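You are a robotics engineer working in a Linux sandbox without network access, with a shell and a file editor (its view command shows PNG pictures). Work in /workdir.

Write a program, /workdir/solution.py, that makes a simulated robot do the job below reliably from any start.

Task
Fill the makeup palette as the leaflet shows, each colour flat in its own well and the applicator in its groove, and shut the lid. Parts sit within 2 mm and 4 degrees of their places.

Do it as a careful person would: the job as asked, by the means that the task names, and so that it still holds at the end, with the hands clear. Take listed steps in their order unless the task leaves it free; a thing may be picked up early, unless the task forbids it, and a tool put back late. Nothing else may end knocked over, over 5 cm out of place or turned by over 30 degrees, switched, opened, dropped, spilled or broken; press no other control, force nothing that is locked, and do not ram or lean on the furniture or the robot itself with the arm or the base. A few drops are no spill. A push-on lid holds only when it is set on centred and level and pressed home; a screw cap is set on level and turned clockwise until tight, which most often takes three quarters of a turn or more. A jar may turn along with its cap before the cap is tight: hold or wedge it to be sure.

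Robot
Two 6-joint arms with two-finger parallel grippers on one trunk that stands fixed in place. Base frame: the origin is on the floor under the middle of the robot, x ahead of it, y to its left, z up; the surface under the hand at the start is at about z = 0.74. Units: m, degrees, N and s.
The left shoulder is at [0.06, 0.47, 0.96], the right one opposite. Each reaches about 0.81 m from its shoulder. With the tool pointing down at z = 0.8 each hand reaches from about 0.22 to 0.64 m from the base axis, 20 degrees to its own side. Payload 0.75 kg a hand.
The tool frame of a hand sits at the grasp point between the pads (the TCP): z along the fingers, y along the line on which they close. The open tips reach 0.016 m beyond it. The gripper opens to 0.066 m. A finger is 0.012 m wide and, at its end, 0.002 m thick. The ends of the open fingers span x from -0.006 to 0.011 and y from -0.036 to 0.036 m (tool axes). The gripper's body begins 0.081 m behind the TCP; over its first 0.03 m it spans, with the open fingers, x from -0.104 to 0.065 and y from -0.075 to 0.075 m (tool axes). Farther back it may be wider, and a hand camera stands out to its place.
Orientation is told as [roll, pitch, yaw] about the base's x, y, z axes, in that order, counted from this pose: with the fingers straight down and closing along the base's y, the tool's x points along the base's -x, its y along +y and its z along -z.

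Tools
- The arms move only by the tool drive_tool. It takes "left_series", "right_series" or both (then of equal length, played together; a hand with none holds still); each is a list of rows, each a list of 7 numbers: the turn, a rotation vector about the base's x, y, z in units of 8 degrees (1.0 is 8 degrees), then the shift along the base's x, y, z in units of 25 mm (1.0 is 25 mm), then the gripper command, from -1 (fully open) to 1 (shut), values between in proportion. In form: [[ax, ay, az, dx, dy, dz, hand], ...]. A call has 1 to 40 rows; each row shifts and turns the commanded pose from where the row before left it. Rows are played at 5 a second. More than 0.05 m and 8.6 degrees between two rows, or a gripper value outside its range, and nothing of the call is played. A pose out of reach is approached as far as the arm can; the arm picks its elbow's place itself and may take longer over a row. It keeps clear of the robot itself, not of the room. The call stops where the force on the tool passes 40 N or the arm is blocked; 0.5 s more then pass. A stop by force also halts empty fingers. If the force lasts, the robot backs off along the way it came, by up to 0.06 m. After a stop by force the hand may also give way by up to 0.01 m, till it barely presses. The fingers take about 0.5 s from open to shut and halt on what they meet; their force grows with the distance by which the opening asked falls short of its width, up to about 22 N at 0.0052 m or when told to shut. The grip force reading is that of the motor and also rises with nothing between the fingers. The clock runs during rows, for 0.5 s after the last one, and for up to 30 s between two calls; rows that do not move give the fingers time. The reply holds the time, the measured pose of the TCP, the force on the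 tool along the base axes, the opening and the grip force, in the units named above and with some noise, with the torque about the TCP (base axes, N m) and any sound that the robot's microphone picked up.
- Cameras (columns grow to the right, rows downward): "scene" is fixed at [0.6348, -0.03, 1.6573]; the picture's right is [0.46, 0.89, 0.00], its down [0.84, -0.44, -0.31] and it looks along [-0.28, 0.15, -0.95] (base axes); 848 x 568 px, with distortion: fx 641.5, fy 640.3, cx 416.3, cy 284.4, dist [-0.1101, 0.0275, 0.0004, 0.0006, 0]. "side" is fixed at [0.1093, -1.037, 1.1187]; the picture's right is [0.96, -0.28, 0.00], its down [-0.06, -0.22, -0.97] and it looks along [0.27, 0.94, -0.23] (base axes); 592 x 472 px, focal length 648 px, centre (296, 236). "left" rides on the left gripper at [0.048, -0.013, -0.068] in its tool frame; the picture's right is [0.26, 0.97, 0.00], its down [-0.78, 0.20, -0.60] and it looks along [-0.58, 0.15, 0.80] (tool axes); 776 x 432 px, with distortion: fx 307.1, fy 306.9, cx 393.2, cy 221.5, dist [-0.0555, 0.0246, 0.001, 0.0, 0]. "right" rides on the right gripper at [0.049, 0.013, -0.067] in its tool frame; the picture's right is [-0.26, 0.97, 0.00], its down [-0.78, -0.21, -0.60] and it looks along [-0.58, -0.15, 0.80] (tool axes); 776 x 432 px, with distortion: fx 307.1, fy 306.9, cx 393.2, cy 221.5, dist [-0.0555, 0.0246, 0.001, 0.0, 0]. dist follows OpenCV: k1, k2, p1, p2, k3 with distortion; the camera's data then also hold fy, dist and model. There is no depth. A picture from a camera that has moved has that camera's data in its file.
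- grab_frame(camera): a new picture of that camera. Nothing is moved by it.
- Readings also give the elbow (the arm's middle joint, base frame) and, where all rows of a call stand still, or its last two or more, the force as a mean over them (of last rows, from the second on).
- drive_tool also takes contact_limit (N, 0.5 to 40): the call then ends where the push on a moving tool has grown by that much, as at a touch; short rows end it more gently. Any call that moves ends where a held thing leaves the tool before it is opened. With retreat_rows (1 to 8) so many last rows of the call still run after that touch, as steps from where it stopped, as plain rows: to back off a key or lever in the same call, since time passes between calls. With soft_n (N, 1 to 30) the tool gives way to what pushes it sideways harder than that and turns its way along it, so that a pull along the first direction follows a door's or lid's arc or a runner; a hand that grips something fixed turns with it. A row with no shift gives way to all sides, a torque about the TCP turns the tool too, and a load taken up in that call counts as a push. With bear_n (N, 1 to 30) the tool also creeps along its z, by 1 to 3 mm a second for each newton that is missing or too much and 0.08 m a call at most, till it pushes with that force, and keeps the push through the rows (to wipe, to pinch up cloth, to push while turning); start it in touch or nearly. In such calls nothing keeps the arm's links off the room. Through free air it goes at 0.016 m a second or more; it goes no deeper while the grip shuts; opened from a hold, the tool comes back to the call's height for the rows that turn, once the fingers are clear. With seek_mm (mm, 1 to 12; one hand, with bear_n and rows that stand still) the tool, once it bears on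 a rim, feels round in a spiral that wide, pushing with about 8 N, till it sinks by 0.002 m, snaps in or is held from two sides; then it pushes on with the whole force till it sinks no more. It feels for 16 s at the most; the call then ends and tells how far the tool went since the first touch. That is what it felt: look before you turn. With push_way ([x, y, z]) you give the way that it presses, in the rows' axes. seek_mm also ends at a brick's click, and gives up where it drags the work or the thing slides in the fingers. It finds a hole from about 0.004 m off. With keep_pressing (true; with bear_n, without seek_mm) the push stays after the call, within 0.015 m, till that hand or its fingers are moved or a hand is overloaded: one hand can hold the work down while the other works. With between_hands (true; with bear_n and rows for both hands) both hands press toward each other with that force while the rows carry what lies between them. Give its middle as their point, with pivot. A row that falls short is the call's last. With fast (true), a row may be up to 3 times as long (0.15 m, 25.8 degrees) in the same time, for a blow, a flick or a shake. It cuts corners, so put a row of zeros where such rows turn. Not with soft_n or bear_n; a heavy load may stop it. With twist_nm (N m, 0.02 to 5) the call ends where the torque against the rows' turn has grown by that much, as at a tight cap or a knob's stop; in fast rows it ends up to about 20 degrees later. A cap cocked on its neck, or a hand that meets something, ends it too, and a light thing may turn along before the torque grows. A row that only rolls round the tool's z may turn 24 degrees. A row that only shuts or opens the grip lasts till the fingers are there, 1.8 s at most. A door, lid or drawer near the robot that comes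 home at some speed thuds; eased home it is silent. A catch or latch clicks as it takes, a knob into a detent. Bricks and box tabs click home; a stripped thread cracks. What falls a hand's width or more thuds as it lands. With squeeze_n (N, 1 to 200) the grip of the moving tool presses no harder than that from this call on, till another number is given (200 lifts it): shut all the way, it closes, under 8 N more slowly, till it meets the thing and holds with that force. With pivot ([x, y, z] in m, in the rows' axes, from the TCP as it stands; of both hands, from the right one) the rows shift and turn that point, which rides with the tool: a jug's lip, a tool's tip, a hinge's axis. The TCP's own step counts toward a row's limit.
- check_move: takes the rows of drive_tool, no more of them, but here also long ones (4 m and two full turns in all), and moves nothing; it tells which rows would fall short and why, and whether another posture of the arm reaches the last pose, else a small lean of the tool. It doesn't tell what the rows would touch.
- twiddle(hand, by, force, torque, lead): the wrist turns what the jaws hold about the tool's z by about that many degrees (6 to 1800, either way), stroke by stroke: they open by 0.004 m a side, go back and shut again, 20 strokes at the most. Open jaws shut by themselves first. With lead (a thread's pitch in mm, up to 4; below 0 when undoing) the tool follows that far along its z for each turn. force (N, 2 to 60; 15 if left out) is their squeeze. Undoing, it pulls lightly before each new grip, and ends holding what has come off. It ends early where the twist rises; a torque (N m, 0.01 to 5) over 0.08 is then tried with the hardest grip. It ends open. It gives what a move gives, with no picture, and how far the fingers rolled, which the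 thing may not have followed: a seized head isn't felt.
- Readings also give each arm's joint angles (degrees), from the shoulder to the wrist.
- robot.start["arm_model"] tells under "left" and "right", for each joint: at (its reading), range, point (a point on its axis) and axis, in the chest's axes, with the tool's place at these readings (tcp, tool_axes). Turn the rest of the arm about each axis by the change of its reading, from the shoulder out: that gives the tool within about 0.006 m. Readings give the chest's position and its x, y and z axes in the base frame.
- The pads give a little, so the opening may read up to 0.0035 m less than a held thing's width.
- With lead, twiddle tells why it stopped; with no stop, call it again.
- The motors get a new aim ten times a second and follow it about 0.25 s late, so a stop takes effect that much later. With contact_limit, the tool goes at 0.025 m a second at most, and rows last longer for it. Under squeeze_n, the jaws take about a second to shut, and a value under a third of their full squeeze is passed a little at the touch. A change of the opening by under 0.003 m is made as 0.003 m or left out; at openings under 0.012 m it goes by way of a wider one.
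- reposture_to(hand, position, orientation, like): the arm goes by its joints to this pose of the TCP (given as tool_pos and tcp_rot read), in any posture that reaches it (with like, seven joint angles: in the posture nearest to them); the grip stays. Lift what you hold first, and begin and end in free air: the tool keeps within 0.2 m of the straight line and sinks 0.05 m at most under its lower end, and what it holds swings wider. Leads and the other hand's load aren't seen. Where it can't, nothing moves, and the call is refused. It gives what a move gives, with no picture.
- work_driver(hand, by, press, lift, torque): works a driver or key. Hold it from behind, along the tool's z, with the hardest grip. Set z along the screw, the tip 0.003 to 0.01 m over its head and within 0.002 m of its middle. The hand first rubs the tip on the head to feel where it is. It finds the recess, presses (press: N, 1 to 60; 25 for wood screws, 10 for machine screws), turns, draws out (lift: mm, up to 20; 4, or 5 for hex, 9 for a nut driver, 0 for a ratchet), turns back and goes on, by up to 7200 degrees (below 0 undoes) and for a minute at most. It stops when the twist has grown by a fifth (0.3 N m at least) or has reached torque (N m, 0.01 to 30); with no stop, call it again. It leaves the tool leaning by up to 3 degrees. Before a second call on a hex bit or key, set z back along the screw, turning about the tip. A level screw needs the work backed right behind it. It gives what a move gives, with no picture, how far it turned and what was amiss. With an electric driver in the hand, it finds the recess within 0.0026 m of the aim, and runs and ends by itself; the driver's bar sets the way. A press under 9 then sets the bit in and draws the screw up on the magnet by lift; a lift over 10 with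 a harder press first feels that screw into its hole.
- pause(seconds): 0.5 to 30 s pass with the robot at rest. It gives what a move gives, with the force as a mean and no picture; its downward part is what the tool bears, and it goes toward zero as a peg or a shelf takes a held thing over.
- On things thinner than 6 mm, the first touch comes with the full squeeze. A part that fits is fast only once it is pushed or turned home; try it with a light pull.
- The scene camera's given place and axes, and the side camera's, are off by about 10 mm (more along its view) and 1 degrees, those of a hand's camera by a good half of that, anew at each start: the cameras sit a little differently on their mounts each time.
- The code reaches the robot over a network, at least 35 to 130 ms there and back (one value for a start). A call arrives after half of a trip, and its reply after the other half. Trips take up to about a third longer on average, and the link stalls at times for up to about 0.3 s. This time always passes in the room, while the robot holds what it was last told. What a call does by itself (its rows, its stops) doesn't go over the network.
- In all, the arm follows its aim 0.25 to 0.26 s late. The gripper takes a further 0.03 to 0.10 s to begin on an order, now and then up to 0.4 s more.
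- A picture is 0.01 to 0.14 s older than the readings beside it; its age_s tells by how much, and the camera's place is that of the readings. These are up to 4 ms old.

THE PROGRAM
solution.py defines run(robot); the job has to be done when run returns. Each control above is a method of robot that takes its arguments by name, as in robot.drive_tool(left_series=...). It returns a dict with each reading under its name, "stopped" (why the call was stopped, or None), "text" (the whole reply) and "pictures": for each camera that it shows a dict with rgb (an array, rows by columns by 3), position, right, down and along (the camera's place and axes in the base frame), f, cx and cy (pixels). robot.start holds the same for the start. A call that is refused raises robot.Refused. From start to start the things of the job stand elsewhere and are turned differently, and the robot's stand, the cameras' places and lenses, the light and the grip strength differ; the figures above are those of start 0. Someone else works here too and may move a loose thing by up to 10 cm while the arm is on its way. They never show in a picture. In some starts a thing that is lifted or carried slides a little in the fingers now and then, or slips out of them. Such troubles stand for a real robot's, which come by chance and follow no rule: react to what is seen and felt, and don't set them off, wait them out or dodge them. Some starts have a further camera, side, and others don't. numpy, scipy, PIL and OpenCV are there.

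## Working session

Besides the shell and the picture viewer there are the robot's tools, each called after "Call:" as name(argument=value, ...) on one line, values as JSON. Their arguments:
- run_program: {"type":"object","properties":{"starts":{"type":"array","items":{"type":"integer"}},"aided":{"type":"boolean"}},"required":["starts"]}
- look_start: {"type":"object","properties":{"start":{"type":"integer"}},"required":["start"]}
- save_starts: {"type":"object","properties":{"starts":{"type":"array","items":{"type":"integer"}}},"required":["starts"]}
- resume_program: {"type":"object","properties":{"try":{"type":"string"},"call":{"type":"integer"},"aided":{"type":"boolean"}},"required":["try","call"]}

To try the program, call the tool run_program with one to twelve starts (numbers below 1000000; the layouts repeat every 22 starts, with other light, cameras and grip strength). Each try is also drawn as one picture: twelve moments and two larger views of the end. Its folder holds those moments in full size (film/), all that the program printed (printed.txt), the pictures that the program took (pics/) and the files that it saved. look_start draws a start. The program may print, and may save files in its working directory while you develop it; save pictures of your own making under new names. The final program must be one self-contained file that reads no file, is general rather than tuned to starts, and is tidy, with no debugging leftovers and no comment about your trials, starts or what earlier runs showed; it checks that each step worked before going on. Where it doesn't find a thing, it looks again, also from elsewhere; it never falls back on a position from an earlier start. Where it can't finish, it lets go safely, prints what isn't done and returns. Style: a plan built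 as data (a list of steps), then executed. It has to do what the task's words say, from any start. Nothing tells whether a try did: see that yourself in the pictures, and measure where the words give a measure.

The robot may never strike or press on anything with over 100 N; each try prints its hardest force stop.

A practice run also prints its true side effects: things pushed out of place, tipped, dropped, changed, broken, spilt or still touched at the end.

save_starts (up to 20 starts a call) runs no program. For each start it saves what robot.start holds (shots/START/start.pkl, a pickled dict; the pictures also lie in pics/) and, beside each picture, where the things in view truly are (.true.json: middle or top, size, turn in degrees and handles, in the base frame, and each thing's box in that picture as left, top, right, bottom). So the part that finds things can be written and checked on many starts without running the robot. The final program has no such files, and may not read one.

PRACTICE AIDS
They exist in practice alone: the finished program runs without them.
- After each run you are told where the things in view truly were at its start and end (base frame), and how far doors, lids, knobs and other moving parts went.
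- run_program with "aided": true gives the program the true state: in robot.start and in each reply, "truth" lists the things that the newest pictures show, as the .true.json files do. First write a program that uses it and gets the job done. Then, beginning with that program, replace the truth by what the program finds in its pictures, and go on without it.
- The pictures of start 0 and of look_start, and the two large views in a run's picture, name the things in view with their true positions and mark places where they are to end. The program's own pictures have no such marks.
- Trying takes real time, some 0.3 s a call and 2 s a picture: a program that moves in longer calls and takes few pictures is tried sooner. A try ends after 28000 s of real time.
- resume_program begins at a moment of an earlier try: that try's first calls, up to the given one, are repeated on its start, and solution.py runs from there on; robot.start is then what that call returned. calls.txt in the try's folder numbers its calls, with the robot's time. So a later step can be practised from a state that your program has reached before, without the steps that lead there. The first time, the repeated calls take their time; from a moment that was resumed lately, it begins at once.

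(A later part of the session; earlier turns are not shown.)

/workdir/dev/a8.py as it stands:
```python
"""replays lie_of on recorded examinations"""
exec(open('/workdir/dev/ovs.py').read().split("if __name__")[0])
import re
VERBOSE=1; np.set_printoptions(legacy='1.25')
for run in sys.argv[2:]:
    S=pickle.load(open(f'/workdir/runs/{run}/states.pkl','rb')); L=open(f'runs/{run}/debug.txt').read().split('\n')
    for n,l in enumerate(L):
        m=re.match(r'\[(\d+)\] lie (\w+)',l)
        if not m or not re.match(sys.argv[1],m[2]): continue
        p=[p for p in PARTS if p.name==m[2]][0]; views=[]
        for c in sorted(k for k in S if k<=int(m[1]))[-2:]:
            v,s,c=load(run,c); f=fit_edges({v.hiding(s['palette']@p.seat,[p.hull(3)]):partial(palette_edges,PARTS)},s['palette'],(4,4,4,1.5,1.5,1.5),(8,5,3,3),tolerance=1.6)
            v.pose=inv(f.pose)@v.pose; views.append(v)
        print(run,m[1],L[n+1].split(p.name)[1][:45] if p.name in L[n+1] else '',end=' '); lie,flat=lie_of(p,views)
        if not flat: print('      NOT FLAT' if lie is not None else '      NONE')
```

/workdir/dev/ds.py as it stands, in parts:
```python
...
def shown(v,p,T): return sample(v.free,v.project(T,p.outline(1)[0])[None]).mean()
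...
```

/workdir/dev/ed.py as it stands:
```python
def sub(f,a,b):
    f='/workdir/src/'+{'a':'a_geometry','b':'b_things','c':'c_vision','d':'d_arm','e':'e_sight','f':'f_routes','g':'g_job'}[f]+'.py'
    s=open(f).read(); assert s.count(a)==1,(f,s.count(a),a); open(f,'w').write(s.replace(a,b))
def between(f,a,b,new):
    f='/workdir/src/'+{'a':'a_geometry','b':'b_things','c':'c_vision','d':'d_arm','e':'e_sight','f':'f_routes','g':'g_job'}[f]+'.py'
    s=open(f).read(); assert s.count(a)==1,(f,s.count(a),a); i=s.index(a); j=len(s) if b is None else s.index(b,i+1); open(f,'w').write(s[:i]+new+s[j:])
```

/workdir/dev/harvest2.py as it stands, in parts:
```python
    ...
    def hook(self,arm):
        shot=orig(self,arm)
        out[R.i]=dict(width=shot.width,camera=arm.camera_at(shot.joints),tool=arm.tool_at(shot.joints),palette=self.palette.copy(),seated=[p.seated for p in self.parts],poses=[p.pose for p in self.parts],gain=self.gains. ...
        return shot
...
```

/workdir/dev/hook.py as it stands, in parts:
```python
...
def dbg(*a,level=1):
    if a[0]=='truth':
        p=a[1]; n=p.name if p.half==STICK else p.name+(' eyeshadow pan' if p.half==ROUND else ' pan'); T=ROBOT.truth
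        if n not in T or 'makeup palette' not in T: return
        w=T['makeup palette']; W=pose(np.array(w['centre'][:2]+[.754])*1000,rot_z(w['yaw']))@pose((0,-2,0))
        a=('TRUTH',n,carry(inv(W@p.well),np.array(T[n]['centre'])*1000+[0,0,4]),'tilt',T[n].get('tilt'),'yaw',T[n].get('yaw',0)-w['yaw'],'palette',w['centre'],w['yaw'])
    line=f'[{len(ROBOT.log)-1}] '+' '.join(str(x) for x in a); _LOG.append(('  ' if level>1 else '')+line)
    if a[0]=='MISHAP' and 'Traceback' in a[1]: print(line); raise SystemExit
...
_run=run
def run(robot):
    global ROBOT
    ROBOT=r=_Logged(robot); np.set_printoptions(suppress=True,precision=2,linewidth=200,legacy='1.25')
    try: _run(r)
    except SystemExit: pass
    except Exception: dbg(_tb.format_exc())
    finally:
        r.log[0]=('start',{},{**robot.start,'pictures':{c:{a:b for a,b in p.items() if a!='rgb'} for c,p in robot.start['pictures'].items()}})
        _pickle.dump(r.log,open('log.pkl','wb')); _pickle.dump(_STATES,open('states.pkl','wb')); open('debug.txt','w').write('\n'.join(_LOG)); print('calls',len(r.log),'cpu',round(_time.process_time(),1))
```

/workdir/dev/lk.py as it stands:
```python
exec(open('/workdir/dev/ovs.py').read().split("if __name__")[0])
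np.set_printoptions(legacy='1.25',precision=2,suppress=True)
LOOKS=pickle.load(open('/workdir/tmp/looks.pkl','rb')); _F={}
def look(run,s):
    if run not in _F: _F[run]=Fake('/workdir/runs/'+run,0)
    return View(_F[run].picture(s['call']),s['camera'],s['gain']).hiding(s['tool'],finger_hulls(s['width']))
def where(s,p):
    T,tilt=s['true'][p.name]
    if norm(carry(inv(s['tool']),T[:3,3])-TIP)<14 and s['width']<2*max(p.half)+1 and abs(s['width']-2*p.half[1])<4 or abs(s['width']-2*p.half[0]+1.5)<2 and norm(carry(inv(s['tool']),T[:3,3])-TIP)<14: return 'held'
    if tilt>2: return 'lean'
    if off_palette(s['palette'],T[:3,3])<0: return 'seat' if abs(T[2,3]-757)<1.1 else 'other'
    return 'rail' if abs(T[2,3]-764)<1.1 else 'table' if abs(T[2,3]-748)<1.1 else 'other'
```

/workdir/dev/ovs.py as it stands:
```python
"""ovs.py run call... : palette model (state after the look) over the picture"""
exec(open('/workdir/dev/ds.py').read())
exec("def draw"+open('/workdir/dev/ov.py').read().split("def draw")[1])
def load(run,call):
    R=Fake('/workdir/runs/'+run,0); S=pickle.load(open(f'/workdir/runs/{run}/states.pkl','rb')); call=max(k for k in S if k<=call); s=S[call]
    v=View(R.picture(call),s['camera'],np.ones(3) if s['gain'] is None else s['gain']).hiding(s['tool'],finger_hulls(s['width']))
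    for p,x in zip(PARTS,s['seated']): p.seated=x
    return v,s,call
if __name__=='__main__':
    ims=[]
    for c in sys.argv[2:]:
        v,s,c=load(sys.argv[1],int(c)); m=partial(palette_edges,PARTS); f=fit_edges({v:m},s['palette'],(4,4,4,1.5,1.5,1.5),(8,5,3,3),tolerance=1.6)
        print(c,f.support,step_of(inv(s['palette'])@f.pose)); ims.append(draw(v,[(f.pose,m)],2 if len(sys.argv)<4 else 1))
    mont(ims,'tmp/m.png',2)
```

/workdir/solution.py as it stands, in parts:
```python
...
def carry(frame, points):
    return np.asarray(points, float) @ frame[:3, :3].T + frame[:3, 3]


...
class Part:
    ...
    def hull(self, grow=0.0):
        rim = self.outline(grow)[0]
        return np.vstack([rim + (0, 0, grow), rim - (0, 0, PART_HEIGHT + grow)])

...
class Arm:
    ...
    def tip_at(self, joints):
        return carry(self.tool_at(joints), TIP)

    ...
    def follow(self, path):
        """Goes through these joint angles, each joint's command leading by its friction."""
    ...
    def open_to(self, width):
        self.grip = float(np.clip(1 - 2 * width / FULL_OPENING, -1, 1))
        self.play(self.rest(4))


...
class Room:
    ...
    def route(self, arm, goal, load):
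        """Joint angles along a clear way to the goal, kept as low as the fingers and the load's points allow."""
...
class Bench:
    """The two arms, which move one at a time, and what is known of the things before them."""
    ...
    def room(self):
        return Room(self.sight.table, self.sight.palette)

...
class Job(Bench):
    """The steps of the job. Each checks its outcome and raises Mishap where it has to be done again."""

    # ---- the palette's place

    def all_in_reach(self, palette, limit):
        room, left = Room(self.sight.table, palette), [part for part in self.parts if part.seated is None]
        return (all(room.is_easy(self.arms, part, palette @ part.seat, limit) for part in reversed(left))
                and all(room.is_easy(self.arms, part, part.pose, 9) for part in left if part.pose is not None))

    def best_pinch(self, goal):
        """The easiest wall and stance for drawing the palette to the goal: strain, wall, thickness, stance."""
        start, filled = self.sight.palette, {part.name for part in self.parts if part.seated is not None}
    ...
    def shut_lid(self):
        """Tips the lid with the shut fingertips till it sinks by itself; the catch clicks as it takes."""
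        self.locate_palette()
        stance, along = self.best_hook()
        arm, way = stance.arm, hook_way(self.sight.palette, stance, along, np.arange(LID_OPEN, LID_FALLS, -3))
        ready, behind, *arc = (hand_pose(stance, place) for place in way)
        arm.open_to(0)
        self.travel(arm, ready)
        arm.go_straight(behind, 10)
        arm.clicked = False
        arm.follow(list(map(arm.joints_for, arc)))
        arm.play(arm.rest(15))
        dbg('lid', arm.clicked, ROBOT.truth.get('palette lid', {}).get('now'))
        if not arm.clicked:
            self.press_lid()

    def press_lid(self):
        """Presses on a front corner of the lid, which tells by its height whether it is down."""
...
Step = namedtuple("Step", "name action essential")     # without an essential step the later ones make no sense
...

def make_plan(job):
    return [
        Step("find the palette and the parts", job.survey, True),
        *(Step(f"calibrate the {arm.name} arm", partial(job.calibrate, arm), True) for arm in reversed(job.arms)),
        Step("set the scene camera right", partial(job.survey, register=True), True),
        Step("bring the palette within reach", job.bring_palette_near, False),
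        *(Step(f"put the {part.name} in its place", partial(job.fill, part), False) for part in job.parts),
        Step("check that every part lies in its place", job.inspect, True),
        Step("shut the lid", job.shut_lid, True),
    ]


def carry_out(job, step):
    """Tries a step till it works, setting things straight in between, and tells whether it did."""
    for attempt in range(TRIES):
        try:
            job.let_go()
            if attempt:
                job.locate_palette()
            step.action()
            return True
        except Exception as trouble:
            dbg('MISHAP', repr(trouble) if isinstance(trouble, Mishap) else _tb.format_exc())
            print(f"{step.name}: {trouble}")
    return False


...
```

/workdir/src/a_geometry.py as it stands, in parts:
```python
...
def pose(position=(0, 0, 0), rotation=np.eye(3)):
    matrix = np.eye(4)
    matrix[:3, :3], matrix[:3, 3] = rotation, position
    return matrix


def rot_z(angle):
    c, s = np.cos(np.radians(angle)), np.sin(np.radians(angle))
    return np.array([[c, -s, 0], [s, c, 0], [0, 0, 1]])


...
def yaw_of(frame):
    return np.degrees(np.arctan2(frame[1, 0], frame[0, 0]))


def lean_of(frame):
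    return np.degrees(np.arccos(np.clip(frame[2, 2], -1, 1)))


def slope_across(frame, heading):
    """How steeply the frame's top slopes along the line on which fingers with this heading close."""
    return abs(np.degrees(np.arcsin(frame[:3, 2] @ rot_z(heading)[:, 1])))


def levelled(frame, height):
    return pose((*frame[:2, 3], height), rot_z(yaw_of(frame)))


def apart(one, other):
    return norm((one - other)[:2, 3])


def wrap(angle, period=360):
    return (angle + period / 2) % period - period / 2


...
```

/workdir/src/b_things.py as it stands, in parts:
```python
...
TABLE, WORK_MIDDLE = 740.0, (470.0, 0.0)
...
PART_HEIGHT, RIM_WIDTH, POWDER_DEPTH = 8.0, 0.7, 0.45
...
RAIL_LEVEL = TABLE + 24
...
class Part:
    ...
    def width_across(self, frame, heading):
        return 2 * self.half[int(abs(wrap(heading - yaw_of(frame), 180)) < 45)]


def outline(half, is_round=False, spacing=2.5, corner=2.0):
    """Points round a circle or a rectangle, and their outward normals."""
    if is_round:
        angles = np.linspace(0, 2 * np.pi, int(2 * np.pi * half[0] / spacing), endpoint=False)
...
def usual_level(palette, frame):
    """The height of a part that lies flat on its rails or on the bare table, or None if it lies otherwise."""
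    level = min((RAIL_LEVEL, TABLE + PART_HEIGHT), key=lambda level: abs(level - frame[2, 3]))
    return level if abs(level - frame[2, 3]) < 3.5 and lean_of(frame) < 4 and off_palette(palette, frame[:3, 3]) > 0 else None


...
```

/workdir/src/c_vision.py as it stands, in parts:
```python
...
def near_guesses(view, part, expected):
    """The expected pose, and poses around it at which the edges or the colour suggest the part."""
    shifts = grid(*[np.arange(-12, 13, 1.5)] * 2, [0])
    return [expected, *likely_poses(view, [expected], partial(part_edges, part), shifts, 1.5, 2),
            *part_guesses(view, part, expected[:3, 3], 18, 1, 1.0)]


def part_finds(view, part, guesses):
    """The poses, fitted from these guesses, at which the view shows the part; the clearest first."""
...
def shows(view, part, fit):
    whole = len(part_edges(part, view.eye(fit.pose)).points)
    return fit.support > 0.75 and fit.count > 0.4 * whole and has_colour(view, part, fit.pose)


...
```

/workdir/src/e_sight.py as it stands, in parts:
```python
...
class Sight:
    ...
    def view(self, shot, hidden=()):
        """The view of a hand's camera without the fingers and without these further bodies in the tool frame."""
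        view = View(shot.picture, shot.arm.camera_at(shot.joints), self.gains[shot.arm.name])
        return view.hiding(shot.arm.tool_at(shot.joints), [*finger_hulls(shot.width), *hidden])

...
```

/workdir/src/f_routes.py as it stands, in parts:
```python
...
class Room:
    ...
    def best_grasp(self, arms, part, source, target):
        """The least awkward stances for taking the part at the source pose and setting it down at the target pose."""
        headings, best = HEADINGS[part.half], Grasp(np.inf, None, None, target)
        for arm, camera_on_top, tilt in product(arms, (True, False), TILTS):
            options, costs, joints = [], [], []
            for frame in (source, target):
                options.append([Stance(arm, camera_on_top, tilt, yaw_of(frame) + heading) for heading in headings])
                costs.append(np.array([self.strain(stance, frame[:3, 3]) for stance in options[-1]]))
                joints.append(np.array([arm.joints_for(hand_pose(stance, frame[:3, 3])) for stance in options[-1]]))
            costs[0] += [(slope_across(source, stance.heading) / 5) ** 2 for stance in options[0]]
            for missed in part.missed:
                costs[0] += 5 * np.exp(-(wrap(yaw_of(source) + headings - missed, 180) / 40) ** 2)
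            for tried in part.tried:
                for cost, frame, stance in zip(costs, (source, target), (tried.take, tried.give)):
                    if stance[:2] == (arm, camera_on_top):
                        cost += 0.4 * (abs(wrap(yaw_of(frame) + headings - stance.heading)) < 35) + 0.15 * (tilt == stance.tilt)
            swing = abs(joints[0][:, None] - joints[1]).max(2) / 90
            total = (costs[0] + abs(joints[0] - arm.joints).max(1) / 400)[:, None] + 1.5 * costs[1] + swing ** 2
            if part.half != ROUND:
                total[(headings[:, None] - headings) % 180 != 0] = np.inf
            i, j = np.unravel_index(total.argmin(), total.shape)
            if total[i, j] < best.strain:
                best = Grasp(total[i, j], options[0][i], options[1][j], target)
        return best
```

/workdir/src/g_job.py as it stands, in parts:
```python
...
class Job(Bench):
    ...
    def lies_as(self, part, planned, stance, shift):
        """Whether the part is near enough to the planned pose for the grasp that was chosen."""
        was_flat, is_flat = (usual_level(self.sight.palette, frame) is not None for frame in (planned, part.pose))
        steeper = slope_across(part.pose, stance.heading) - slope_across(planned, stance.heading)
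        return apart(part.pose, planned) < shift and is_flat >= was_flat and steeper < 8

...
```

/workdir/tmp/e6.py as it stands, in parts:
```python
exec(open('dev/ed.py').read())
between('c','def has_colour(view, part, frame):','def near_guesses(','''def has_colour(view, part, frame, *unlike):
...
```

```bash
cd /workdir; grep -v "sink\|press \|route\|palette fit" runs/022_start9/debug.txt | awk -F'[][]' '$2>=425 && $2<=530 || $2>=1190 && $2<=1260' | cut -c1-190 | head -70
```

```text
  [425] held [(1.0, 26, array([ 0.14, -0.11,  0.68, -0.01, -0.03, -0.  ])), (1.0, 25, array([ 0.12, -0.14,  0.83, -0.01, -1.1 , -0.  ]))]
  [425] palette 1.0 223 [ 0.07  0.06 -0.13 -0.1   0.07 -0.05]
[438] pressed: free 4.4 at [ 0.27  0.45 -3.14]
[438] TRUTH green eyeshadow pan [-0.08  0.36  5.  ] tilt 10 yaw -10.0 palette [0.493, -0.051, 0.748] -88.0
[440] at release: [ 1.56  1.27 -3.65]
[440] TRUTH green eyeshadow pan [-1.04  1.39  5.  ] tilt 12 yaw -7.0 palette [0.493, -0.051, 0.748] -88.0
  [444] palette 1.0 311 [-0.55  0.18  0.09 -0.07 -0.04 -0.31]
  [444] hover right (True, 26, 22.07282813880049) [0. 0. 0.] 0.1
  [446] palette 1.0 199 [ 0.36 -0.31  0.3   0.02  0.15 -0.01]
[446] lie green 1.0 76 [-0.45  1.08  2.41 10.49  4.58 -0.01] highest 5.0
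[446] TRUTH green eyeshadow pan [-1.04  1.39  6.  ] tilt 12 yaw -7.0 palette [0.493, -0.051, 0.748] -88.0
[446] MISHAP Mishap("the green doesn't lie flat in its well")
  [446] hover right (True, 34, 30) [0. 0. 0.] 0.1
  [449] palette 1.0 339 [ 0.02  0.09 -0.46 -0.17 -0.08 -0.04]
  [449] hover right (True, 34, 30) [0. 0. 0.] 0.2
  [451] palette 1.0 308 [ 0.32 -0.29  0.53 -0.17  0.01 -0.05]
[451] lie green 1.0 76 [-0.43  1.05  2.38 10.73  5.55 -0.  ] highest 5.1
[451] TRUTH green eyeshadow pan [-1.04  1.39  6.  ] tilt 12 yaw -7.0 palette [0.493, -0.051, 0.748] -88.0
[454] grasp green left [ 1. 26.  2.] [ 1. 26.  0.] 0.3 [370.   0. 748.]
  [458] part green 1.0 found [ 1.22 -0.63 -3.81] lean 0.1 residual [-0.    0.    0.02  0.17 -0.67  0.  ] z 756.2
  [460] part green 1.0 found [-0.07  0.3   3.32] lean 12.3 residual [ -0.02   0.17   1.67   6.04 -10.96   5.12] z 757.8
[468] grip [ 0.16  0.66 -0.18] now [0.11 1.52 0.05] width 25.2
[477] set down [1.16 0.53 0.13]
[479] grasp green left [ 1. 26.  0.] [ 1. 26.  2.] 0.1 [457.86  17.93 757.63]
  [482] part green 1.0 found [ 1.39 -0.22 -0.11] lean 0.0 residual [-0.   -0.01 -0.09 -0.08 -0.04 -0.  ] z 748.0
  [484] part green 1.0 found [-0.04 -0.02  0.1 ] lean 0.0 residual [-0.01 -0.    0.06 -0.08 -0.06 -0.01] z 748.0
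[494] grip [ 1.09 -0.62  0.68] now [ 1.19 -1.42  1.08] width 24.8
  [497] held [(1.0, 25, array([-0.36,  0.09,  1.17, -0.02,  0.04, -0.  ])), (1.0, 25, array([-0.32,  0.06,  1.11, -0.02,  1.36,  0.01]))]
  [497] palette 1.0 384 [ 1.13 -0.99 -0.36  0.17 -0.12  0.15]
  [499] held [(1.0, 25, array([ 0.1 ,  0.14,  0.82, -0.02,  0.06,  0.  ])), (1.0, 25, array([ 0.19,  0.14,  0.81, -0.01,  2.59,  0.01]))]
  [499] palette 1.0 341 [-0.24  0.15 -0.11 -0.01 -0.01 -0.02]
[507] pressed: free 2.7 at [-0.61 -0.35 -2.35]
[507] TRUTH green eyeshadow pan [-0.11 -0.64  6.  ] tilt 0 yaw -10.0 palette [0.493, -0.051, 0.748] -88.0
[509] at release: [ 0.06 -0.8  -2.22]
[509] TRUTH green eyeshadow pan [ 0.89 -0.68  6.  ] tilt 1 yaw -11.0 palette [0.493, -0.051, 0.748] -88.0
  [513] palette 1.0 420 [ 0.12 -0.05  0.11  0.    0.02 -0.01]
  [513] hover left (True, 26, 1.9863950711768155) [0. 0. 0.] 0.0
  [515] palette 1.0 331 [-0.28  0.07  0.26 -0.06  0.13 -0.03]
[515] lie green 1.0 76 [ 0.46  0.29 -0.28 -1.39 -0.78  0.  ] highest 0.1
[515] TRUTH green eyeshadow pan [ 0.89 -0.68  3.  ] tilt 0 yaw -12.0 palette [0.493, -0.051, 0.748] -88.0
[515] grasp brown left [ 1. 26. -0.] [  1.  26. -28.] 0.2 [458.25 -18.86 757.45]
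[518] part brown 1.0 found [ 2.86 14.96 -0.85] lean 0.0 residual [-0.01 -0.06 -0.82 -0.01 -0.01 -0.01] z 764.0
[518] grasp brown left [ 1. 26.  0.] [  1.  26. -28.] 0.1 [458.25 -18.86 757.45]
  [521] part brown 1.0 found [ 0.17 -0.09 -1.08] lean 0.0 residual [-0.06 -0.18 -1.15 -0.06 -0.05 -0.04] z 764.0
  [523] part brown 1.0 found [-0.01 -0.3  -0.32] lean 0.0 residual [-0.01 -0.16 -0.29 -0.21 -0.14 -0.19] z 764.0
  [1192] hover right (True, 34, 315) [0. 0. 0.] 0.3
[1198] grasp black right [ 1. 26. 70.] [  1.  26. 100.] 0.7 [290.  20. 748.]
[1202] part black 1.0 found [  9.28  16.1  -13.17] lean 0.0 residual [ 0.    0.   -0.    0.02  0.01 -0.  ] z 779.8
[1205] grasp black left [  1.  26. 290.] [  1.  26. 280.] 0.6 [370. -60. 748.]
  [1209] part black 1.0 found [ 1.67  2.09 -3.17] lean 0.0 residual [-0.    0.   -0.   -0.02  0.1   0.  ] z 776.6
[1211] MISHAP Mishap('the black is not where it was')
  [1215] black [459.2  -64.63 764.  ]
  [1215] inspect white 0.25 1.2 False
  [1215] inspect yellow 0.24 1.0 False
  [1215] inspect orange 0.13 1.0 False
  [1215] inspect red 0.16 1.1 False
  [1215] inspect purple 0.16 1.4 False
  [1215] inspect blue 0.13 1.3 False
  [1215] inspect green 0.08 0.9 False
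  [1215] inspect brown 0.29 1.7 False
  [1215] inspect highlighter 0.52 4.7 False
  [1215] inspect blusher 0.52 3.8 False
  [1215] inspect bronzer 0.55 3.4 False
  [1215] inspect applicator 0.26 2.8 False
[1215] doubtful white
  [1215] hover left (True, 34, 345) [0. 0. 0.] 0.5
  [1219] palette 0.98 372 [ 0.16  0.04  0.42 -0.1  -0.08 -0.09]
  [1219] hover left (True, 34, 345) [0. 0. 0.] 0.1
  [1221] palette 1.0 509 [ 0.2   0.05 -0.02  0.03 -0.12  0.15]
[1221] lie white 1.0 80 [-0.9   0.02 -0.08  2.07  0.04  0.  ] highest 0.4
```

```bash
cd /workdir; cat > tmp/e7.py <<'E'
exec(open('dev/ed.py').read())
between('a','def slope_across(frame, heading):','def levelled(','')
sub('b','''        return 2 * self.half[int(abs(wrap(heading - yaw_of(frame), 180)) < 45)]
''','''        return 2 * self.half[int(abs(wrap(heading - yaw_of(frame), 180)) < 45)]

    def slope_across(self, frame, heading):
        """How much higher the top is at the one finger than at the other."""
        return self.width_across(frame, heading) * abs(frame[:3, 2] @ rot_z(heading)[:, 1])
''')
sub('b','abs(level - frame[2, 3]) < 3.5','abs(level - frame[2, 3]) < 4')
sub('f','(slope_across(source, stance.heading) / 5) ** 2','(part.slope_across(source, stance.heading) / 3) ** 2')
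sub('g','''        steeper = slope_across(part.pose, stance.heading) - slope_across(planned, stance.heading)
        return apart(part.pose, planned) < shift and is_flat >= was_flat and steeper < 8''','''        steeper = part.slope_across(part.pose, stance.heading) - part.slope_across(planned, stance.heading)
        return apart(part.pose, planned) < shift and is_flat >= was_flat and steeper < 6''')
E
python3 tmp/e7.py; cat > tmp/t10.py <<'E'
exec(open('/workdir/dev/lk.py').read())
rng=np.random.default_rng(0)
for name in sys.argv[1:]:
    p=[p for p in PARTS if p.name==name][0]; res={}
    for run,L in LOOKS.items():
        for s in L:
            if p.name not in s['true']: continue
            T,tilt=s['true'][p.name]; w=where(s,p)
            if w=='held' or norm((s['camera']-T)[:3,3])>135 or len(res.get(w,[]))>70: continue
            v=look(run,s)
            if shown(v,p,T)<0.85: continue
            F=part_finds(v,p,near_guesses(v,p,pose(rng.normal(0,1.2,3))@T))
            res.setdefault(w,[]).append([np.nan]*3 if not F else [apart(F[0],T),F[0][2,3]-T[2,3],lean_of(F[0])-tilt])
    for w,r in res.items():
        r=np.array(r); ok=r[~np.isnan(r[:,0])]; print(name,w,len(r),'none',len(r)-len(ok),*([] if not len(ok) else ['xy',np.percentile(ok[:,0],(50,90,100)).round(1),'z',np.percentile(ok[:,1],(0,10,50,90,100)).round(1),'lean',np.percentile(ok[:,2],(0,50,90,100)).round()]))
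E
time python3 tmp/t10.py black brown applicator white highlighter
```

```text
black rail 71 none 0 xy [1.1 2.5 5. ] z [-1.9 -1.2 -0.3  0.2  1. ] lean [0. 0. 0. 0.]
black lean 17 none 2 xy [1.  1.8 2.2] z [-3.3 -2.2 -1.2  7.7 13.8] lean [-9. -7. -2.  1.]
black table 12 none 0 xy [1.5 2.1 2.1] z [0.1 0.1 0.3 0.8 1. ] lean [0. 0. 0. 0.]
black seat 71 none 15 xy [ 0.8  2.7 10.1] z [-1.7 -1.   0.   8.8 19.3] lean [0. 0. 0. 6.]
brown rail 59 none 0 xy [1.2 2.7 3.5] z [-1.5 -1.2 -0.2  0.4  1.2] lean [0. 0. 0. 2.]
brown seat 71 none 0 xy [0.6 1.3 7.6] z [-2.2 -1.2 -0.5  0.5 16.9] lean [ 0.  0.  0. 30.]
brown lean 6 none 0 xy [1.3 1.8 1.9] z [-1.4 -1.2  0.5  2.2  2.6] lean [-10. -10. -10. -10.]
brown table 2 none 0 xy [1.4 1.4 1.4] z [0.3 0.3 0.5 0.6 0.6] lean [0. 0. 0. 0.]
applicator rail 32 none 0 xy [1.3 2.4 3.6] z [-0.8 -0.6 -0.2  0.1  0.5] lean [0. 0. 0. 0.]
applicator other 4 none 0 xy [2.  2.2 2.3] z [-0.4 -0.3 -0.1  0.2  0.2] lean [-2. -2. -2. -2.]
applicator table 3 none 0 xy [1.2 1.6 1.7] z [-1.1 -1.  -0.4 -0.3 -0.3] lean [0. 0. 0. 0.]
applicator seat 47 none 13 xy [0.8 1.7 2.7] z [-3.7 -0.3  0.   0.3  0.4] lean [0. 0. 0. 0.]
applicator lean 4 none 0 xy [1.1 1.3 1.4] z [-0.7 -0.4  0.4  0.5  0.5] lean [-3. -3. -3. -3.]
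white rail 38 none 0 xy [1.3 2.9 5.2] z [-2.5 -1.9 -0.5  0.5  1.1] lean [0. 0. 0. 0.]
white seat 71 none 0 xy [0.6 1.6 3.1] z [-2.1 -1.1  0.2  1.3  1.9] lean [0. 0. 0. 6.]
white table 9 none 0 xy [1.1 1.8 2. ] z [-2.1 -1.4  0.4  0.5  0.6] lean [0. 0. 0. 0.]
highlighter rail 29 none 0 xy [1.4 2.3 4.5] z [-1.1 -0.4  0.3  0.6  1. ] lean [0. 0. 0. 0.]
highlighter seat 42 none 0 xy [0.8 2.1 4.6] z [-0.7 -0.4  0.4  1.2  1.5] lean [0. 0. 0. 1.]
highlighter table 5 none 0 xy [0.9 1.  1.1] z [-0.7 -0.7 -0.6  0.2  0.2] lean [0. 0. 0. 0.]
highlighter lean 13 none 1 xy [0.6 0.9 1.5] z [-1.4 -0.9 -0.4 -0.   0.7] lean [-10.  -1.   0.   0.]
real	1m23.545s
user	1m20.843s
sys	0m2.706s
```

```bash
cd /workdir; cat > tmp/e8.py <<'E'
exec(open('dev/ed.py').read())
between('c','def part_finds(view, part, guesses):','def shows(','''def part_finds(view, part, guesses):
    """The poses, fitted from these guesses, at which the view shows the part; the clearest first."""
    fit = partial(fit_edges, {view: partial(part_edges, part)})
    sharp = 0.7 if part.name == "black" else 1.0       # the shadow of a pan looks much like the black one
    fits = []
    for guess in guesses:
        if norm((view.pose - guess)[:3, 3]) > 400:
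            fits.append(fit(guess, (5, 5, 0.1, 0.1, 0.1, 8), (3, 2)))
            continue
        for reaches in ((10, 6, 3, 3), (3, 2, 2)):
            flat, leaning = (fit(guess, (15, 15, 12, lean, lean, 8), reaches, tolerance=sharp) for lean in (0.3, 10))
            fits.append(leaning if flat.support < 0.85 and leaning.support > flat.support + 0.12 else flat)
            ray, rise = (view.pose - fits[-1].pose)[:3, 3], (fits[-1].pose - guess)[2, 3]
            if rise < 4:
                break
            guess = pose(-rise * ray / ray[2]) @ fits[-1].pose      # a dark gap round it may have made it look nearer
    fits = [fit for fit in fits if TABLE + 2 < fit.pose[2, 3] < RAIL_LEVEL + PART_HEIGHT + 2 and shows(view, part, fit)]
    return [fit.pose for fit in sorted(fits, key=lambda fit: -fit.count)]


''')
E
python3 tmp/e8.py; time python3 tmp/t10.py black brown
```

```text
black rail 71 none 0 xy [1.1 2.5 5. ] z [-1.9 -1.2 -0.3  0.2  0.9] lean [0. 0. 0. 0.]
black lean 17 none 0 xy [1.  1.7 2.2] z [-3.3 -2.2 -1.2  5.  13.8] lean [-9. -7. -1.  1.]
black table 12 none 0 xy [1.5 2.1 2.1] z [0.1 0.1 0.3 0.8 1. ] lean [0. 0. 0. 0.]
black seat 71 none 0 xy [ 0.7  1.7 10.1] z [-1.7 -1.  -0.3  0.8 16.6] lean [ 0.  0.  1. 13.]
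brown rail 59 none 0 xy [1.2 2.7 3.5] z [-1.5 -1.2 -0.2  0.4  1.2] lean [0. 0. 0. 2.]
brown seat 71 none 0 xy [0.6 1.3 7.6] z [-2.2 -1.2 -0.5  0.5 16.9] lean [ 0.  0.  0. 30.]
brown lean 6 none 0 xy [1.  1.8 1.9] z [-1.4 -1.2 -0.3  1.2  1.9] lean [-10. -10.  -5.  -1.]
brown table 2 none 0 xy [1.4 1.4 1.4] z [0.3 0.3 0.5 0.6 0.6] lean [0. 0. 0. 0.]
real	0m31.135s
user	0m29.937s
sys	0m1.348s
```

```bash
cd /workdir; cat > tmp/e9.py <<'E'
exec(open('dev/ed.py').read())
between('g','def make_plan(job):','def carry_out(','''def make_plan(job):
    *pans, applicator = (Step(f"put the {part.name} in its place", partial(job.fill, part), False) for part in job.parts)
    return [
        Step("find the palette and the parts", job.survey, True),
        *(Step(f"calibrate the {arm.name} arm", partial(job.calibrate, arm), True) for arm in reversed(job.arms)),
        Step("set the scene camera right", partial(job.survey, register=True), True),
        Step("bring the wells and the lid within reach", job.bring_palette_near, False),
        *pans,
        Step("keep the lid within reach", job.bring_palette_near, False),
        applicator,
        Step("check that every part lies in its place", job.inspect, True),
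        Step("shut the lid", job.shut_lid, True),
    ]


''')
between('g','def run(robot):',None,'''def run(robot):
    job = Job(robot)
    for step in make_plan(job):
        if not carry_out(job, step) and step.essential:
            break
    carry_out(job, Step("clear the hands", job.clear_hands, True))
    not_done = [f"the {part.name} is not in its place" for part in job.parts if part.seated is None]
    not_done += ["the lid is not shut"] * (not job.lid_is_shut) + ["the hands are not clear"] * (len(job.parked) < 2)
    print("Not done: " + "; ".join(not_done) if not_done else "The palette is filled and shut.")
''')
sub('g','''        if not arm.clicked:
            self.press_lid()
''','''        if not arm.clicked:
            self.press_lid()
        self.lid_is_shut = True
''')
sub('g','''Each checks its outcome and raises Mishap where it has to be done again."""
''','''Each checks its outcome and raises Mishap where it has to be done again."""

    lid_is_shut = False
''')
E
python3 tmp/e9.py; cat > dev/drop.py <<'E'

# dev only: lets each part fall once, somewhere on its first carry, to exercise the recovery
_dropped=set(); _move=Bench.move
def _dropping_move(self,arm,goal):
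    if not self.load or self.load.part.name in _dropped: return _move(self,arm,goal)
    _dropped.add(self.load.part.name); self.parked.discard(arm)
    rng=np.random.default_rng(int(abs(self.sight.palette[0,3])*1000)+len(_dropped))
    path=self.room.route(arm,goal,[carry(self.load.held,self.load.part.hull())]); k=max(1,int(len(path)*rng.uniform(.15,.85)))
    arm.follow(path[:k]); dbg('DROP',self.load.part.name,arm.tip_at(arm.joints)); arm.open_to(arm.width+6); arm.open_to(0); arm.follow(path[k:])
Bench.move=_dropping_move
E
cat > build.sh <<'E'
cat src/[a-z]_*.py dev/hook.py ${1:+dev/$1.py} > solution.py && python3 -m py_compile solution.py && echo built
E
sh build.sh drop; python3 -m pyflakes solution.py 2>/dev/null | head; python3 dev/a8.py 'black|highl' 022_start9 022_start20 022_start19 022_start11 2>&1 | cut -c1-200
```

```text
built
022_start9 597  eyeshadow pan [ 0.42 -0.27  3.  ] tilt 0 yaw lie black 1.0 76 [-0.12  0.48 -0.14 -0.23  2.7   0.  ] highest 0.5
022_start9 637  pan [ 0.23 -0.99  3.  ] tilt 0 yaw 0.0 palet lie highlighter 0.89 118 [ 0.1  -0.18  0.5   0.41 -0.2   0.58] highest 0.7
022_start9 1074  eyeshadow pan [-0.05 -0.16  3.  ] tilt 0 yaw lie black 1.0 76 [-0.31  0.42 -0.26 -0.23 -0.71  0.  ] highest -0.1
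022_start9 1357  eyeshadow pan [ 0.42 -0.27  3.  ] tilt 0 yaw lie black 1.0 76 [ 0.5   0.   -0.07  0.15 -0.62  0.  ] highest 0.1
022_start9 1409  eyeshadow pan [ 0.42 -0.27  3.  ] tilt 0 yaw lie black 1.0 76 [ 0.52  0.03 -0.14 -1.13 -0.61  0.  ] highest 0.2
022_start9 1414  pan [ 0.23 -0.99  3.  ] tilt 0 yaw 0.0 palet lie highlighter 1.0 132 [ 0.09 -0.24  0.67 -1.62 -0.54  0.34] highest 1.2
022_start20 531  eyeshadow pan [1.52 0.09 5.  ] tilt 9 yaw 10 lie black 1.0 76 [ 0.24  0.17  1.7   5.19 -4.91  0.02] highest 3.3
      NOT FLAT
022_start20 538  eyeshadow pan [1.52 0.09 5.  ] tilt 9 yaw 10 lie black 1.0 76 [ 0.19  0.17  1.74  4.6  -5.46 -0.  ] highest 3.3
      NOT FLAT
022_start20 612  eyeshadow pan [ 0.54 -0.93  3.  ] tilt 0 yaw lie black 1.0 76 [ 0.15 -0.59 -0.07 -0.79 -0.04  0.  ] highest 0.1
022_start20 653  pan [-0.72  0.01  3.  ] tilt 0 yaw 1.0 palet lie highlighter 0.91 120 [-0.38  0.47  0.54  0.19 -0.27  0.29] highest 0.7
022_start20 780  eyeshadow pan [ 1. -1.  3.] tilt 0 yaw 6.0 p lie black 1.0 76 [ 0.1  -0.43 -0.15 -0.78  0.25  0.  ] highest 0.0
022_start20 852  eyeshadow pan [0. 1. 3.] tilt 0 yaw 4.0 pale lie black 1.0 76 [-0.38  0.67  0.11  1.08  0.46  0.  ] highest 0.4
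022_start20 865  eyeshadow pan [0. 1. 3.] tilt 0 yaw 4.0 pale lie black 1.0 76 [-0.39  0.74 -0.03 -0.91  0.63  0.  ] highest 0.2
022_start19 487  eyeshadow pan [-0.04  0.65  3.  ] tilt 0 yaw lie black 1.0 76 [ 0.6   0.63  0.14  0.18 -0.4   0.  ] highest 0.2
022_start19 953  eyeshadow pan [0.45 0.5  3.  ] tilt 0 yaw -1 lie black 1.0 76 [ 0.37  0.71  0.18  1.2  -0.48  0.  ] highest 0.5
022_start19 988  eyeshadow pan [0.45 0.5  3.  ] tilt 0 yaw -1 lie black 1.0 76 [ 0.34  0.72  0.13  0.63 -0.35  0.  ] highest 0.3
022_start19 996  pan [ 111.37 -194.34   -6.  ] tilt 0 yaw 85. lie highlighter 0.32 42 [  0.62 -17.11   6.58  71.66  -8.26   2.96] highest 21.6
      NONE
022_start11 394  eyeshadow pan [-0.34  0.22  3.  ] tilt 0 yaw lie black 1.0 76 [-0.37  0.24 -0.26 -0.16  1.99  0.01] highest 0.2
      NONE
022_start11 421  eyeshadow pan [-0.34  0.22  3.  ] tilt 0 yaw lie black 1.0 76 [-0.4   0.23  0.03 -0.43  0.87  0.  ] highest 0.2
022_start11 461  pan [-0.73  0.3   3.  ] tilt 0 yaw 0.0 palet lie highlighter 0.97 128 [-0.24  0.47  0.42 -2.22 -0.08  0.05] highest 1.0
022_start11 593  eyeshadow pan [-1.34  0.1   3.  ] tilt 0 yaw lie black 1.0 76 [-0.36  0.17 -0.27 -1.22  1.81  0.  ] highest 0.2
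022_start11 628  eyeshadow pan [-1.34  0.1   3.  ] tilt 0 yaw lie black 1.0 76 [-0.35  0.19 -0.25 -1.48  1.96  0.  ] highest 0.3
      NONE
022_start11 663  eyeshadow pan [-1.34  0.1   3.  ] tilt 0 yaw lie black 1.0 76 [-0.32  0.22 -0.41 -1.48  1.67  0.01] highest 0.1
022_start11 698  eyeshadow pan [-1.34  0.1   3.  ] tilt 0 yaw lie black 1.0 76 [-0.35  0.17 -0.25 -1.06  2.14  0.  ] highest 0.3
      NONE
022_start11 733  eyeshadow pan [-1.34  0.1   3.  ] tilt 0 yaw lie black 1.0 76 [-0.33  0.18 -0.24 -1.12  2.19  0.  ] highest 0.3
      NONE
022_start11 768  eyeshadow pan [-1.34  0.1   3.  ] tilt 0 yaw lie black 1.0 76 [-0.33  0.2  -0.34 -1.64  1.91  0.01] highest 0.2
      NONE
022_start11 803  eyeshadow pan [-1.34  0.1   3.  ] tilt 0 yaw lie black 1.0 76 [-0.35  0.2  -0.2  -1.5   1.9   0.01] highest 0.3
      NONE
022_start11 838  eyeshadow pan [-1.34  0.1   3.  ] tilt 0 yaw lie black 1.0 76 [-0.35  0.2  -0.29 -1.81  1.87  0.01] highest 0.3
      NONE
```

Call:
run_program(starts=[19,10,11], aided=true)

```text
start 19: the program ran to its end; ended at 5274 s after 2364 calls; force stops 0; side effects: none; picture: runs/023_start19/film.png
truly, at the start (base frame, m): makeup palette middle [0.499, 0.045, 0.748], turned -85.0 degrees; white eyeshadow pan middle [0.526, 0.203, 0.76], turned -94.0 degrees; yellow eyeshadow pan middle [0.471, 0.207, 0.76], turned -94.0 degrees; orange eyeshadow pan middle [0.585, 0.254, 0.76], turned -94.0 degrees; red eyeshadow pan middle [0.48, 0.317, 0.76], turned -94.0 degrees; purple eyeshadow pan middle [0.581, 0.199, 0.76], turned -94.0 degrees; blue eyeshadow pan middle [0.535, 0.313, 0.76], turned -94.0 degrees; green eyeshadow pan middle [0.475, 0.262, 0.76], turned -94.0 degrees; brown eyeshadow pan middle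 [0.589, 0.308, 0.76], turned -94.0 degrees; black eyeshadow pan middle [0.53, 0.258, 0.76], turned -94.0 degrees; highlighter pan middle [0.527, -0.114, 0.76], turned -89.0 degrees; blusher pan middle [0.472, -0.112, 0.76], turned -89.0 degrees; bronzer pan middle [0.582, -0.115, 0.76], turned -89.0 degrees; applicator middle [0.525, -0.179, 0.76], turned -2.0 degrees; eyeshadow board middle [0.53, 0.258, 0.748], turned -94.0 degrees; palette lid middle [0.604, 0.054, 0.82], turned to 112.8 degrees (shut 0.0, open 115.0)
truly, at the end (base frame, m): makeup palette middle [0.51, 0.044, 0.748], turned -83.0 degrees; white eyeshadow pan middle [0.543, 0.117, 0.753], turned -82.0 degrees; yellow eyeshadow pan middle [0.511, 0.161, 0.744], turned 159.0 degrees; orange eyeshadow pan middle [0.552, 0.045, 0.753], turned -120.0 degrees; red eyeshadow pan middle [0.502, 0.338, 0.761], turned 102.0 degrees; purple eyeshadow pan middle [0.511, 0.077, 0.753], turned -56.0 degrees; blue eyeshadow pan middle [0.516, 0.041, 0.753], turned -81.0 degrees; green eyeshadow pan middle [0.471, 0.108, 0.753], turned -101.0 degrees; brown eyeshadow pan middle [0.476, 0.073, 0.753], turned -127.0 degrees; black eyeshadow pan middle [0.479, 0.037, 0.753], turned -123.0 degrees; highlighter pan middle [0.557, -0.009, 0.753], turned -84.0 degrees; blusher pan middle [0.522, -0.012, 0.753], turned -83.0 degrees; bronzer pan middle [0.487, -0.016, 0.753], turned -84.0 degrees; applicator middle [0.544, -0.086, 0.755], turned 141.0 degrees; blue towel middle [0.376, -0.686, 0.745], its own corners [[0.37, -0.741, 0.748], [0.241, -0.855, 0.743], [0.483, -0.857, 0.743], [0.529, -0.559, 0.743]], 72% lying open; eyeshadow board middle [0.53, 0.258, 0.748], turned -95.0 degrees
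truly, parts that move: palette lid turns from 0 (shut) to 115 (open) degrees: 112.8 at the start, 112.8 to 115 on the way, 115 at the end
s place: the red is nowhere to be seen
put the red in its place: the red is nowhere to be seen
put the purple in its place: the purple is not squarely between the fingers
put the purple in its place: the purple doesn't lie flat in its well
put the blue in its place: the blue is not squarely between the fingers
put the green in its place: the green is not squarely between the fingers
put the brown in its place: the brown is not squarely between the fingers
put the black in its place: the black is not squarely between the fingers
put the black in its place: the black is not where it was
put the black in its place: the black is nowhere to be seen
put the black in its place: the black is not where it was
put the black in its place: the black is nowhere to be seen
put the highlighter in its place: the highlighter is not squarely between the fingers
put the highlighter in its place: the highlighter doesn't go into its well
put the blusher in its place: the blusher is not squarely between the fingers
put the blusher in its place: the blusher doesn't lie flat in its well
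put the bronzer in its place: the bronzer is not squarely between the fingers
put the applicator in its place: the applicator is not squarely between the fingers
put the applicator in its place: there is no better place for the palette
put the applicator in its place: there is no better place for the palette
put the applicator in its place: there is no better place for the palette
put the applicator in its place: there is no better place for the palette
put the applicator in its place: there is no better place for the palette
put the applicator in its place: there is no better place for the palette
put the applicator in its place: there is no better place for the palette
check that every part lies in its place: the yellow is nowhere to be seen
check that every part lies in its place: the yellow is nowhere to be seen
check that every part lies in its place: the yellow is nowhere to be seen
check that every part lies in its place: the yellow is nowhere to be seen
check that every part lies in its place: the yellow is nowhere to be seen
check that every part lies in its place: the yellow is nowhere to be seen
check that every part lies in its place: the yellow is nowhere to be seen
check that every part lies in its place: the yellow is nowhere to be seen
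Not done: the yellow is not in its place; the red is not in its place; the applicator is not in its place; the lid is not shut
calls 2365 cpu 359.1

start 10: the program ran to its end; ended at 4796 s after 1986 calls; force stops 0; side effects: none; picture: runs/023_start10/film.png
truly, at the start (base frame, m): makeup palette middle [0.453, -0.036, 0.748], turned 175.0 degrees; white eyeshadow pan middle [0.465, 0.11, 0.76], turned -90.0 degrees; yellow eyeshadow pan middle [0.41, 0.11, 0.76], turned -90.0 degrees; orange eyeshadow pan middle [0.52, 0.165, 0.76], turned -90.0 degrees; red eyeshadow pan middle [0.41, 0.22, 0.76], turned -90.0 degrees; purple eyeshadow pan middle [0.52, 0.11, 0.76], turned -90.0 degrees; blue eyeshadow pan middle [0.465, 0.22, 0.76], turned -90.0 degrees; green eyeshadow pan middle [0.41, 0.165, 0.76], turned -90.0 degrees; brown eyeshadow pan middle [0.52, 0.22, 0.76], turned -90.0 degrees; black eyeshadow pan middle [0.465, 0.165, 0.76], turned -90.0 degrees; highlighter pan middle [0.468, -0.214, 0.76], turned -88.0 degrees; blusher pan middle [0.413, -0.212, 0.76], turned -88.0 degrees; bronzer pan middle [0.523, -0.215, 0.76], turned -88.0 degrees; applicator middle [0.467, -0.279, 0.76], turned -1.0 degrees; palette lid middle [0.444, -0.141, 0.82], turned to 113.5 degrees (shut 0.0, open 115.0); eyeshadow board middle [0.465, 0.165, 0.748], turned -90.0 degrees
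truly, at the end (base frame, m): makeup palette middle [0.457, -0.038, 0.748], turned 177.0 degrees; white eyeshadow pan middle [0.523, -0.083, 0.753], turned -153.0 degrees; yellow eyeshadow pan middle [0.487, -0.081, 0.753], turned -94.0 degrees; orange eyeshadow pan middle [0.496, 0.058, 0.744], turned 130.0 degrees; red eyeshadow pan middle [0.524, -0.047, 0.753], turned -42.0 degrees; purple eyeshadow pan middle [0.488, -0.045, 0.753], turned 174.0 degrees; blue eyeshadow pan middle [0.453, -0.043, 0.753], turned -115.0 degrees; green eyeshadow pan middle [0.527, -0.011, 0.753], turned -124.0 degrees; brown eyeshadow pan middle [0.49, -0.01, 0.753], turned 164.0 degrees; black eyeshadow pan middle [0.454, -0.007, 0.753], turned -142.0 degrees; highlighter pan middle [0.4, -0.075, 0.756], turned 3.0 degrees; blusher pan middle [0.399, -0.041, 0.753], turned -3.0 degrees; bronzer pan middle [0.4, -0.004, 0.753], turned 178.0 degrees; applicator middle [0.46, 0.022, 0.753], turned -3.0 degrees; blusher board middle [0.468, -0.239, 0.748], turned -91.0 degrees; blue towel middle [0.326, -0.786, 0.745], its own corners [[0.321, -0.841, 0.748], [0.191, -0.955, 0.743], [0.433, -0.957, 0.743], [0.479, -0.659, 0.743]], 72% lying open
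truly, parts that move: palette lid turns from 0 (shut) to 115 (open) degrees: 113.5 at the start, 113.5 to 115 on the way, 115 at the end
put the orange in its place: the orange is nowhere to be seen
put the orange in its place: the orange is nowhere to be seen
put the orange in its place: the orange is nowhere to be seen
put the orange in its place: the orange is nowhere to be seen
put the orange in its place: the orange is nowhere to be seen
put the red in its place: the red is not squarely between the fingers
put the purple in its place: the purple is not squarely between the fingers
put the blue in its place: the blue is not squarely between the fingers
put the green in its place: the green is not squarely between the fingers
put the green in its place: the fingers don't get round the green
put the brown in its place: the brown is not squarely between the fingers
put the black in its place: the black is not squarely between the fingers
put the black in its place: the black is not where it was
put the black in its place: the black is nowhere to be seen
put the black in its place: the black is not squarely between the fingers
put the highlighter in its place: the highlighter is not squarely between the fingers
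put the blusher in its place: the blusher is not squarely between the fingers
put the bronzer in its place: the bronzer is not squarely between the fingers
put the applicator in its place: the applicator is not squarely between the fingers
put the applicator in its place: the right arm was stopped: stopped in row 27 (right hand): the held thing left the tool; the commanded pose is now the measured one
put the applicator in its place: the applicator doesn't lie as it seemed to
put the applicator in its place: the applicator is not where it was
put the applicator in its place: the applicator is not where it was
check that every part lies in its place: the orange is nowhere to be seen
check that every part lies in its place: the orange is nowhere to be seen
check that every part lies in its place: the orange is nowhere to be seen
check that every part lies in its place: the orange is nowhere to be seen
check that every part lies in its place: the orange is nowhere to be seen
check that every part lies in its place: the orange is nowhere to be seen
check that every part lies in its place: the orange is nowhere to be seen
check that every part lies in its place: the left arm fell short
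clear the hands: the left arm fell short
clear the hands: the left arm fell short
clear the hands: the left arm fell short
Not done: the orange is not in its place; the lid is not shut
calls 1987 cpu 315.8

start 11: the program ran to its end; ended at 5588 s after 2389 calls; force stops 0; side effects: none; picture: runs/023_start11/film.png
truly, at the start (base frame, m): makeup palette middle [0.511, -0.005, 0.748], turned -96.0 degrees; white eyeshadow pan middle [0.515, 0.16, 0.76], turned -90.0 degrees; yellow eyeshadow pan middle [0.46, 0.16, 0.76], turned -90.0 degrees; orange eyeshadow pan middle [0.57, 0.215, 0.76], turned -90.0 degrees; red eyeshadow pan middle [0.46, 0.27, 0.76], turned -90.0 degrees; purple eyeshadow pan middle [0.57, 0.16, 0.76], turned -90.0 degrees; blue eyeshadow pan middle [0.515, 0.27, 0.76], turned -90.0 degrees; green eyeshadow pan middle [0.46, 0.215, 0.76], turned -90.0 degrees; brown eyeshadow pan middle [0.57, 0.27, 0.76], turned -90.0 degrees; black eyeshadow pan middle [0.515, 0.215, 0.76], turned -90.0 degrees; highlighter pan middle [0.515, -0.17, 0.76], turned -87.0 degrees; blusher pan middle [0.46, -0.17, 0.76], turned -87.0 degrees; bronzer pan middle [0.57, -0.17, 0.76], turned -87.0 degrees; applicator middle [0.515, -0.235, 0.76], turned 0.0 degrees; eyeshadow board middle [0.515, 0.215, 0.748], turned -90.0 degrees; palette lid middle [0.615, -0.017, 0.82], turned to 112.8 degrees (shut 0.0, open 115.0)
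truly, at the end (base frame, m): makeup palette middle [0.517, -0.005, 0.748], turned -95.0 degrees; white eyeshadow pan middle [0.564, 0.059, 0.753], turned -72.0 degrees; yellow eyeshadow pan middle [0.561, 0.023, 0.753], turned -22.0 degrees; orange eyeshadow pan middle [0.558, -0.013, 0.753], turned -85.0 degrees; red eyeshadow pan middle [0.529, 0.062, 0.753], turned -81.0 degrees; purple eyeshadow pan middle [0.533, 0.11, 0.744], turned 31.0 degrees; blue eyeshadow pan middle [0.492, 0.066, 0.762], turned -62.0 degrees; green eyeshadow pan middle [0.458, 0.211, 0.761], turned -90.0 degrees; brown eyeshadow pan middle [0.489, 0.03, 0.753], turned -88.0 degrees; black eyeshadow pan middle [0.486, -0.006, 0.753], turned -83.0 degrees; highlighter pan middle [0.553, -0.067, 0.753], turned -95.0 degrees; blusher pan middle [0.517, -0.063, 0.753], turned -95.0 degrees; bronzer pan middle [0.482, -0.06, 0.753], turned -95.0 degrees; applicator middle [0.458, 0.0, 0.753], turned -96.0 degrees; blue towel middle [0.376, -0.736, 0.745], its own corners [[0.37, -0.791, 0.748], [0.241, -0.905, 0.743], [0.483, -0.907, 0.743], [0.529, -0.609, 0.743]], 72% lying open; eyeshadow board middle [0.501, 0.215, 0.748], turned -90.0 degrees
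truly, parts that move: palette lid turns from 0 (shut) to 115 (open) degrees: 112.8 at the start, 112.8 to 115 on the way, 115 at the end
 fingers
put the blue in its place: the blue is nowhere to be seen
put the blue in its place: the blue is not where it was
put the blue in its place: the blue is nowhere to be seen
put the blue in its place: the blue is nowhere to be seen
put the blue in its place: the blue is nowhere to be seen
put the blue in its place: the blue is nowhere to be seen
put the blue in its place: the blue is nowhere to be seen
put the green in its place: the green is not where it was
put the green in its place: the green is nowhere to be seen
put the green in its place: the green is nowhere to be seen
put the green in its place: the green is nowhere to be seen
put the green in its place: the green is nowhere to be seen
put the green in its place: the green is nowhere to be seen
put the green in its place: the green is nowhere to be seen
put the green in its place: the green is nowhere to be seen
put the brown in its place: the brown is not squarely between the fingers
put the brown in its place: the fingers don't get round the brown
put the black in its place: the black is not where it was
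put the black in its place: the black is nowhere to be seen
put the black in its place: the black is not squarely between the fingers
put the black in its place: the fingers don't get round the black
put the highlighter in its place: the fingers don't get round the highlighter
put the highlighter in its place: the highlighter is not squarely between the fingers
put the blusher in its place: the blusher is not squarely between the fingers
put the blusher in its place: the blusher doesn't lie flat in its well
put the bronzer in its place: the bronzer is not squarely between the fingers
put the applicator in its place: the applicator is not squarely between the fingers
check that every part lies in its place: the purple is nowhere to be seen
check that every part lies in its place: the purple is nowhere to be seen
check that every part lies in its place: the purple is nowhere to be seen
check that every part lies in its place: the purple is nowhere to be seen
check that every part lies in its place: the purple is nowhere to be seen
check that every part lies in its place: the purple is nowhere to be seen
check that every part lies in its place: the purple is nowhere to be seen
check that every part lies in its place: the purple is nowhere to be seen
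Not done: the purple is not in its place; the blue is not in its place; the green is not in its place; the lid is not shut
calls 2390 cpu 283.8
```

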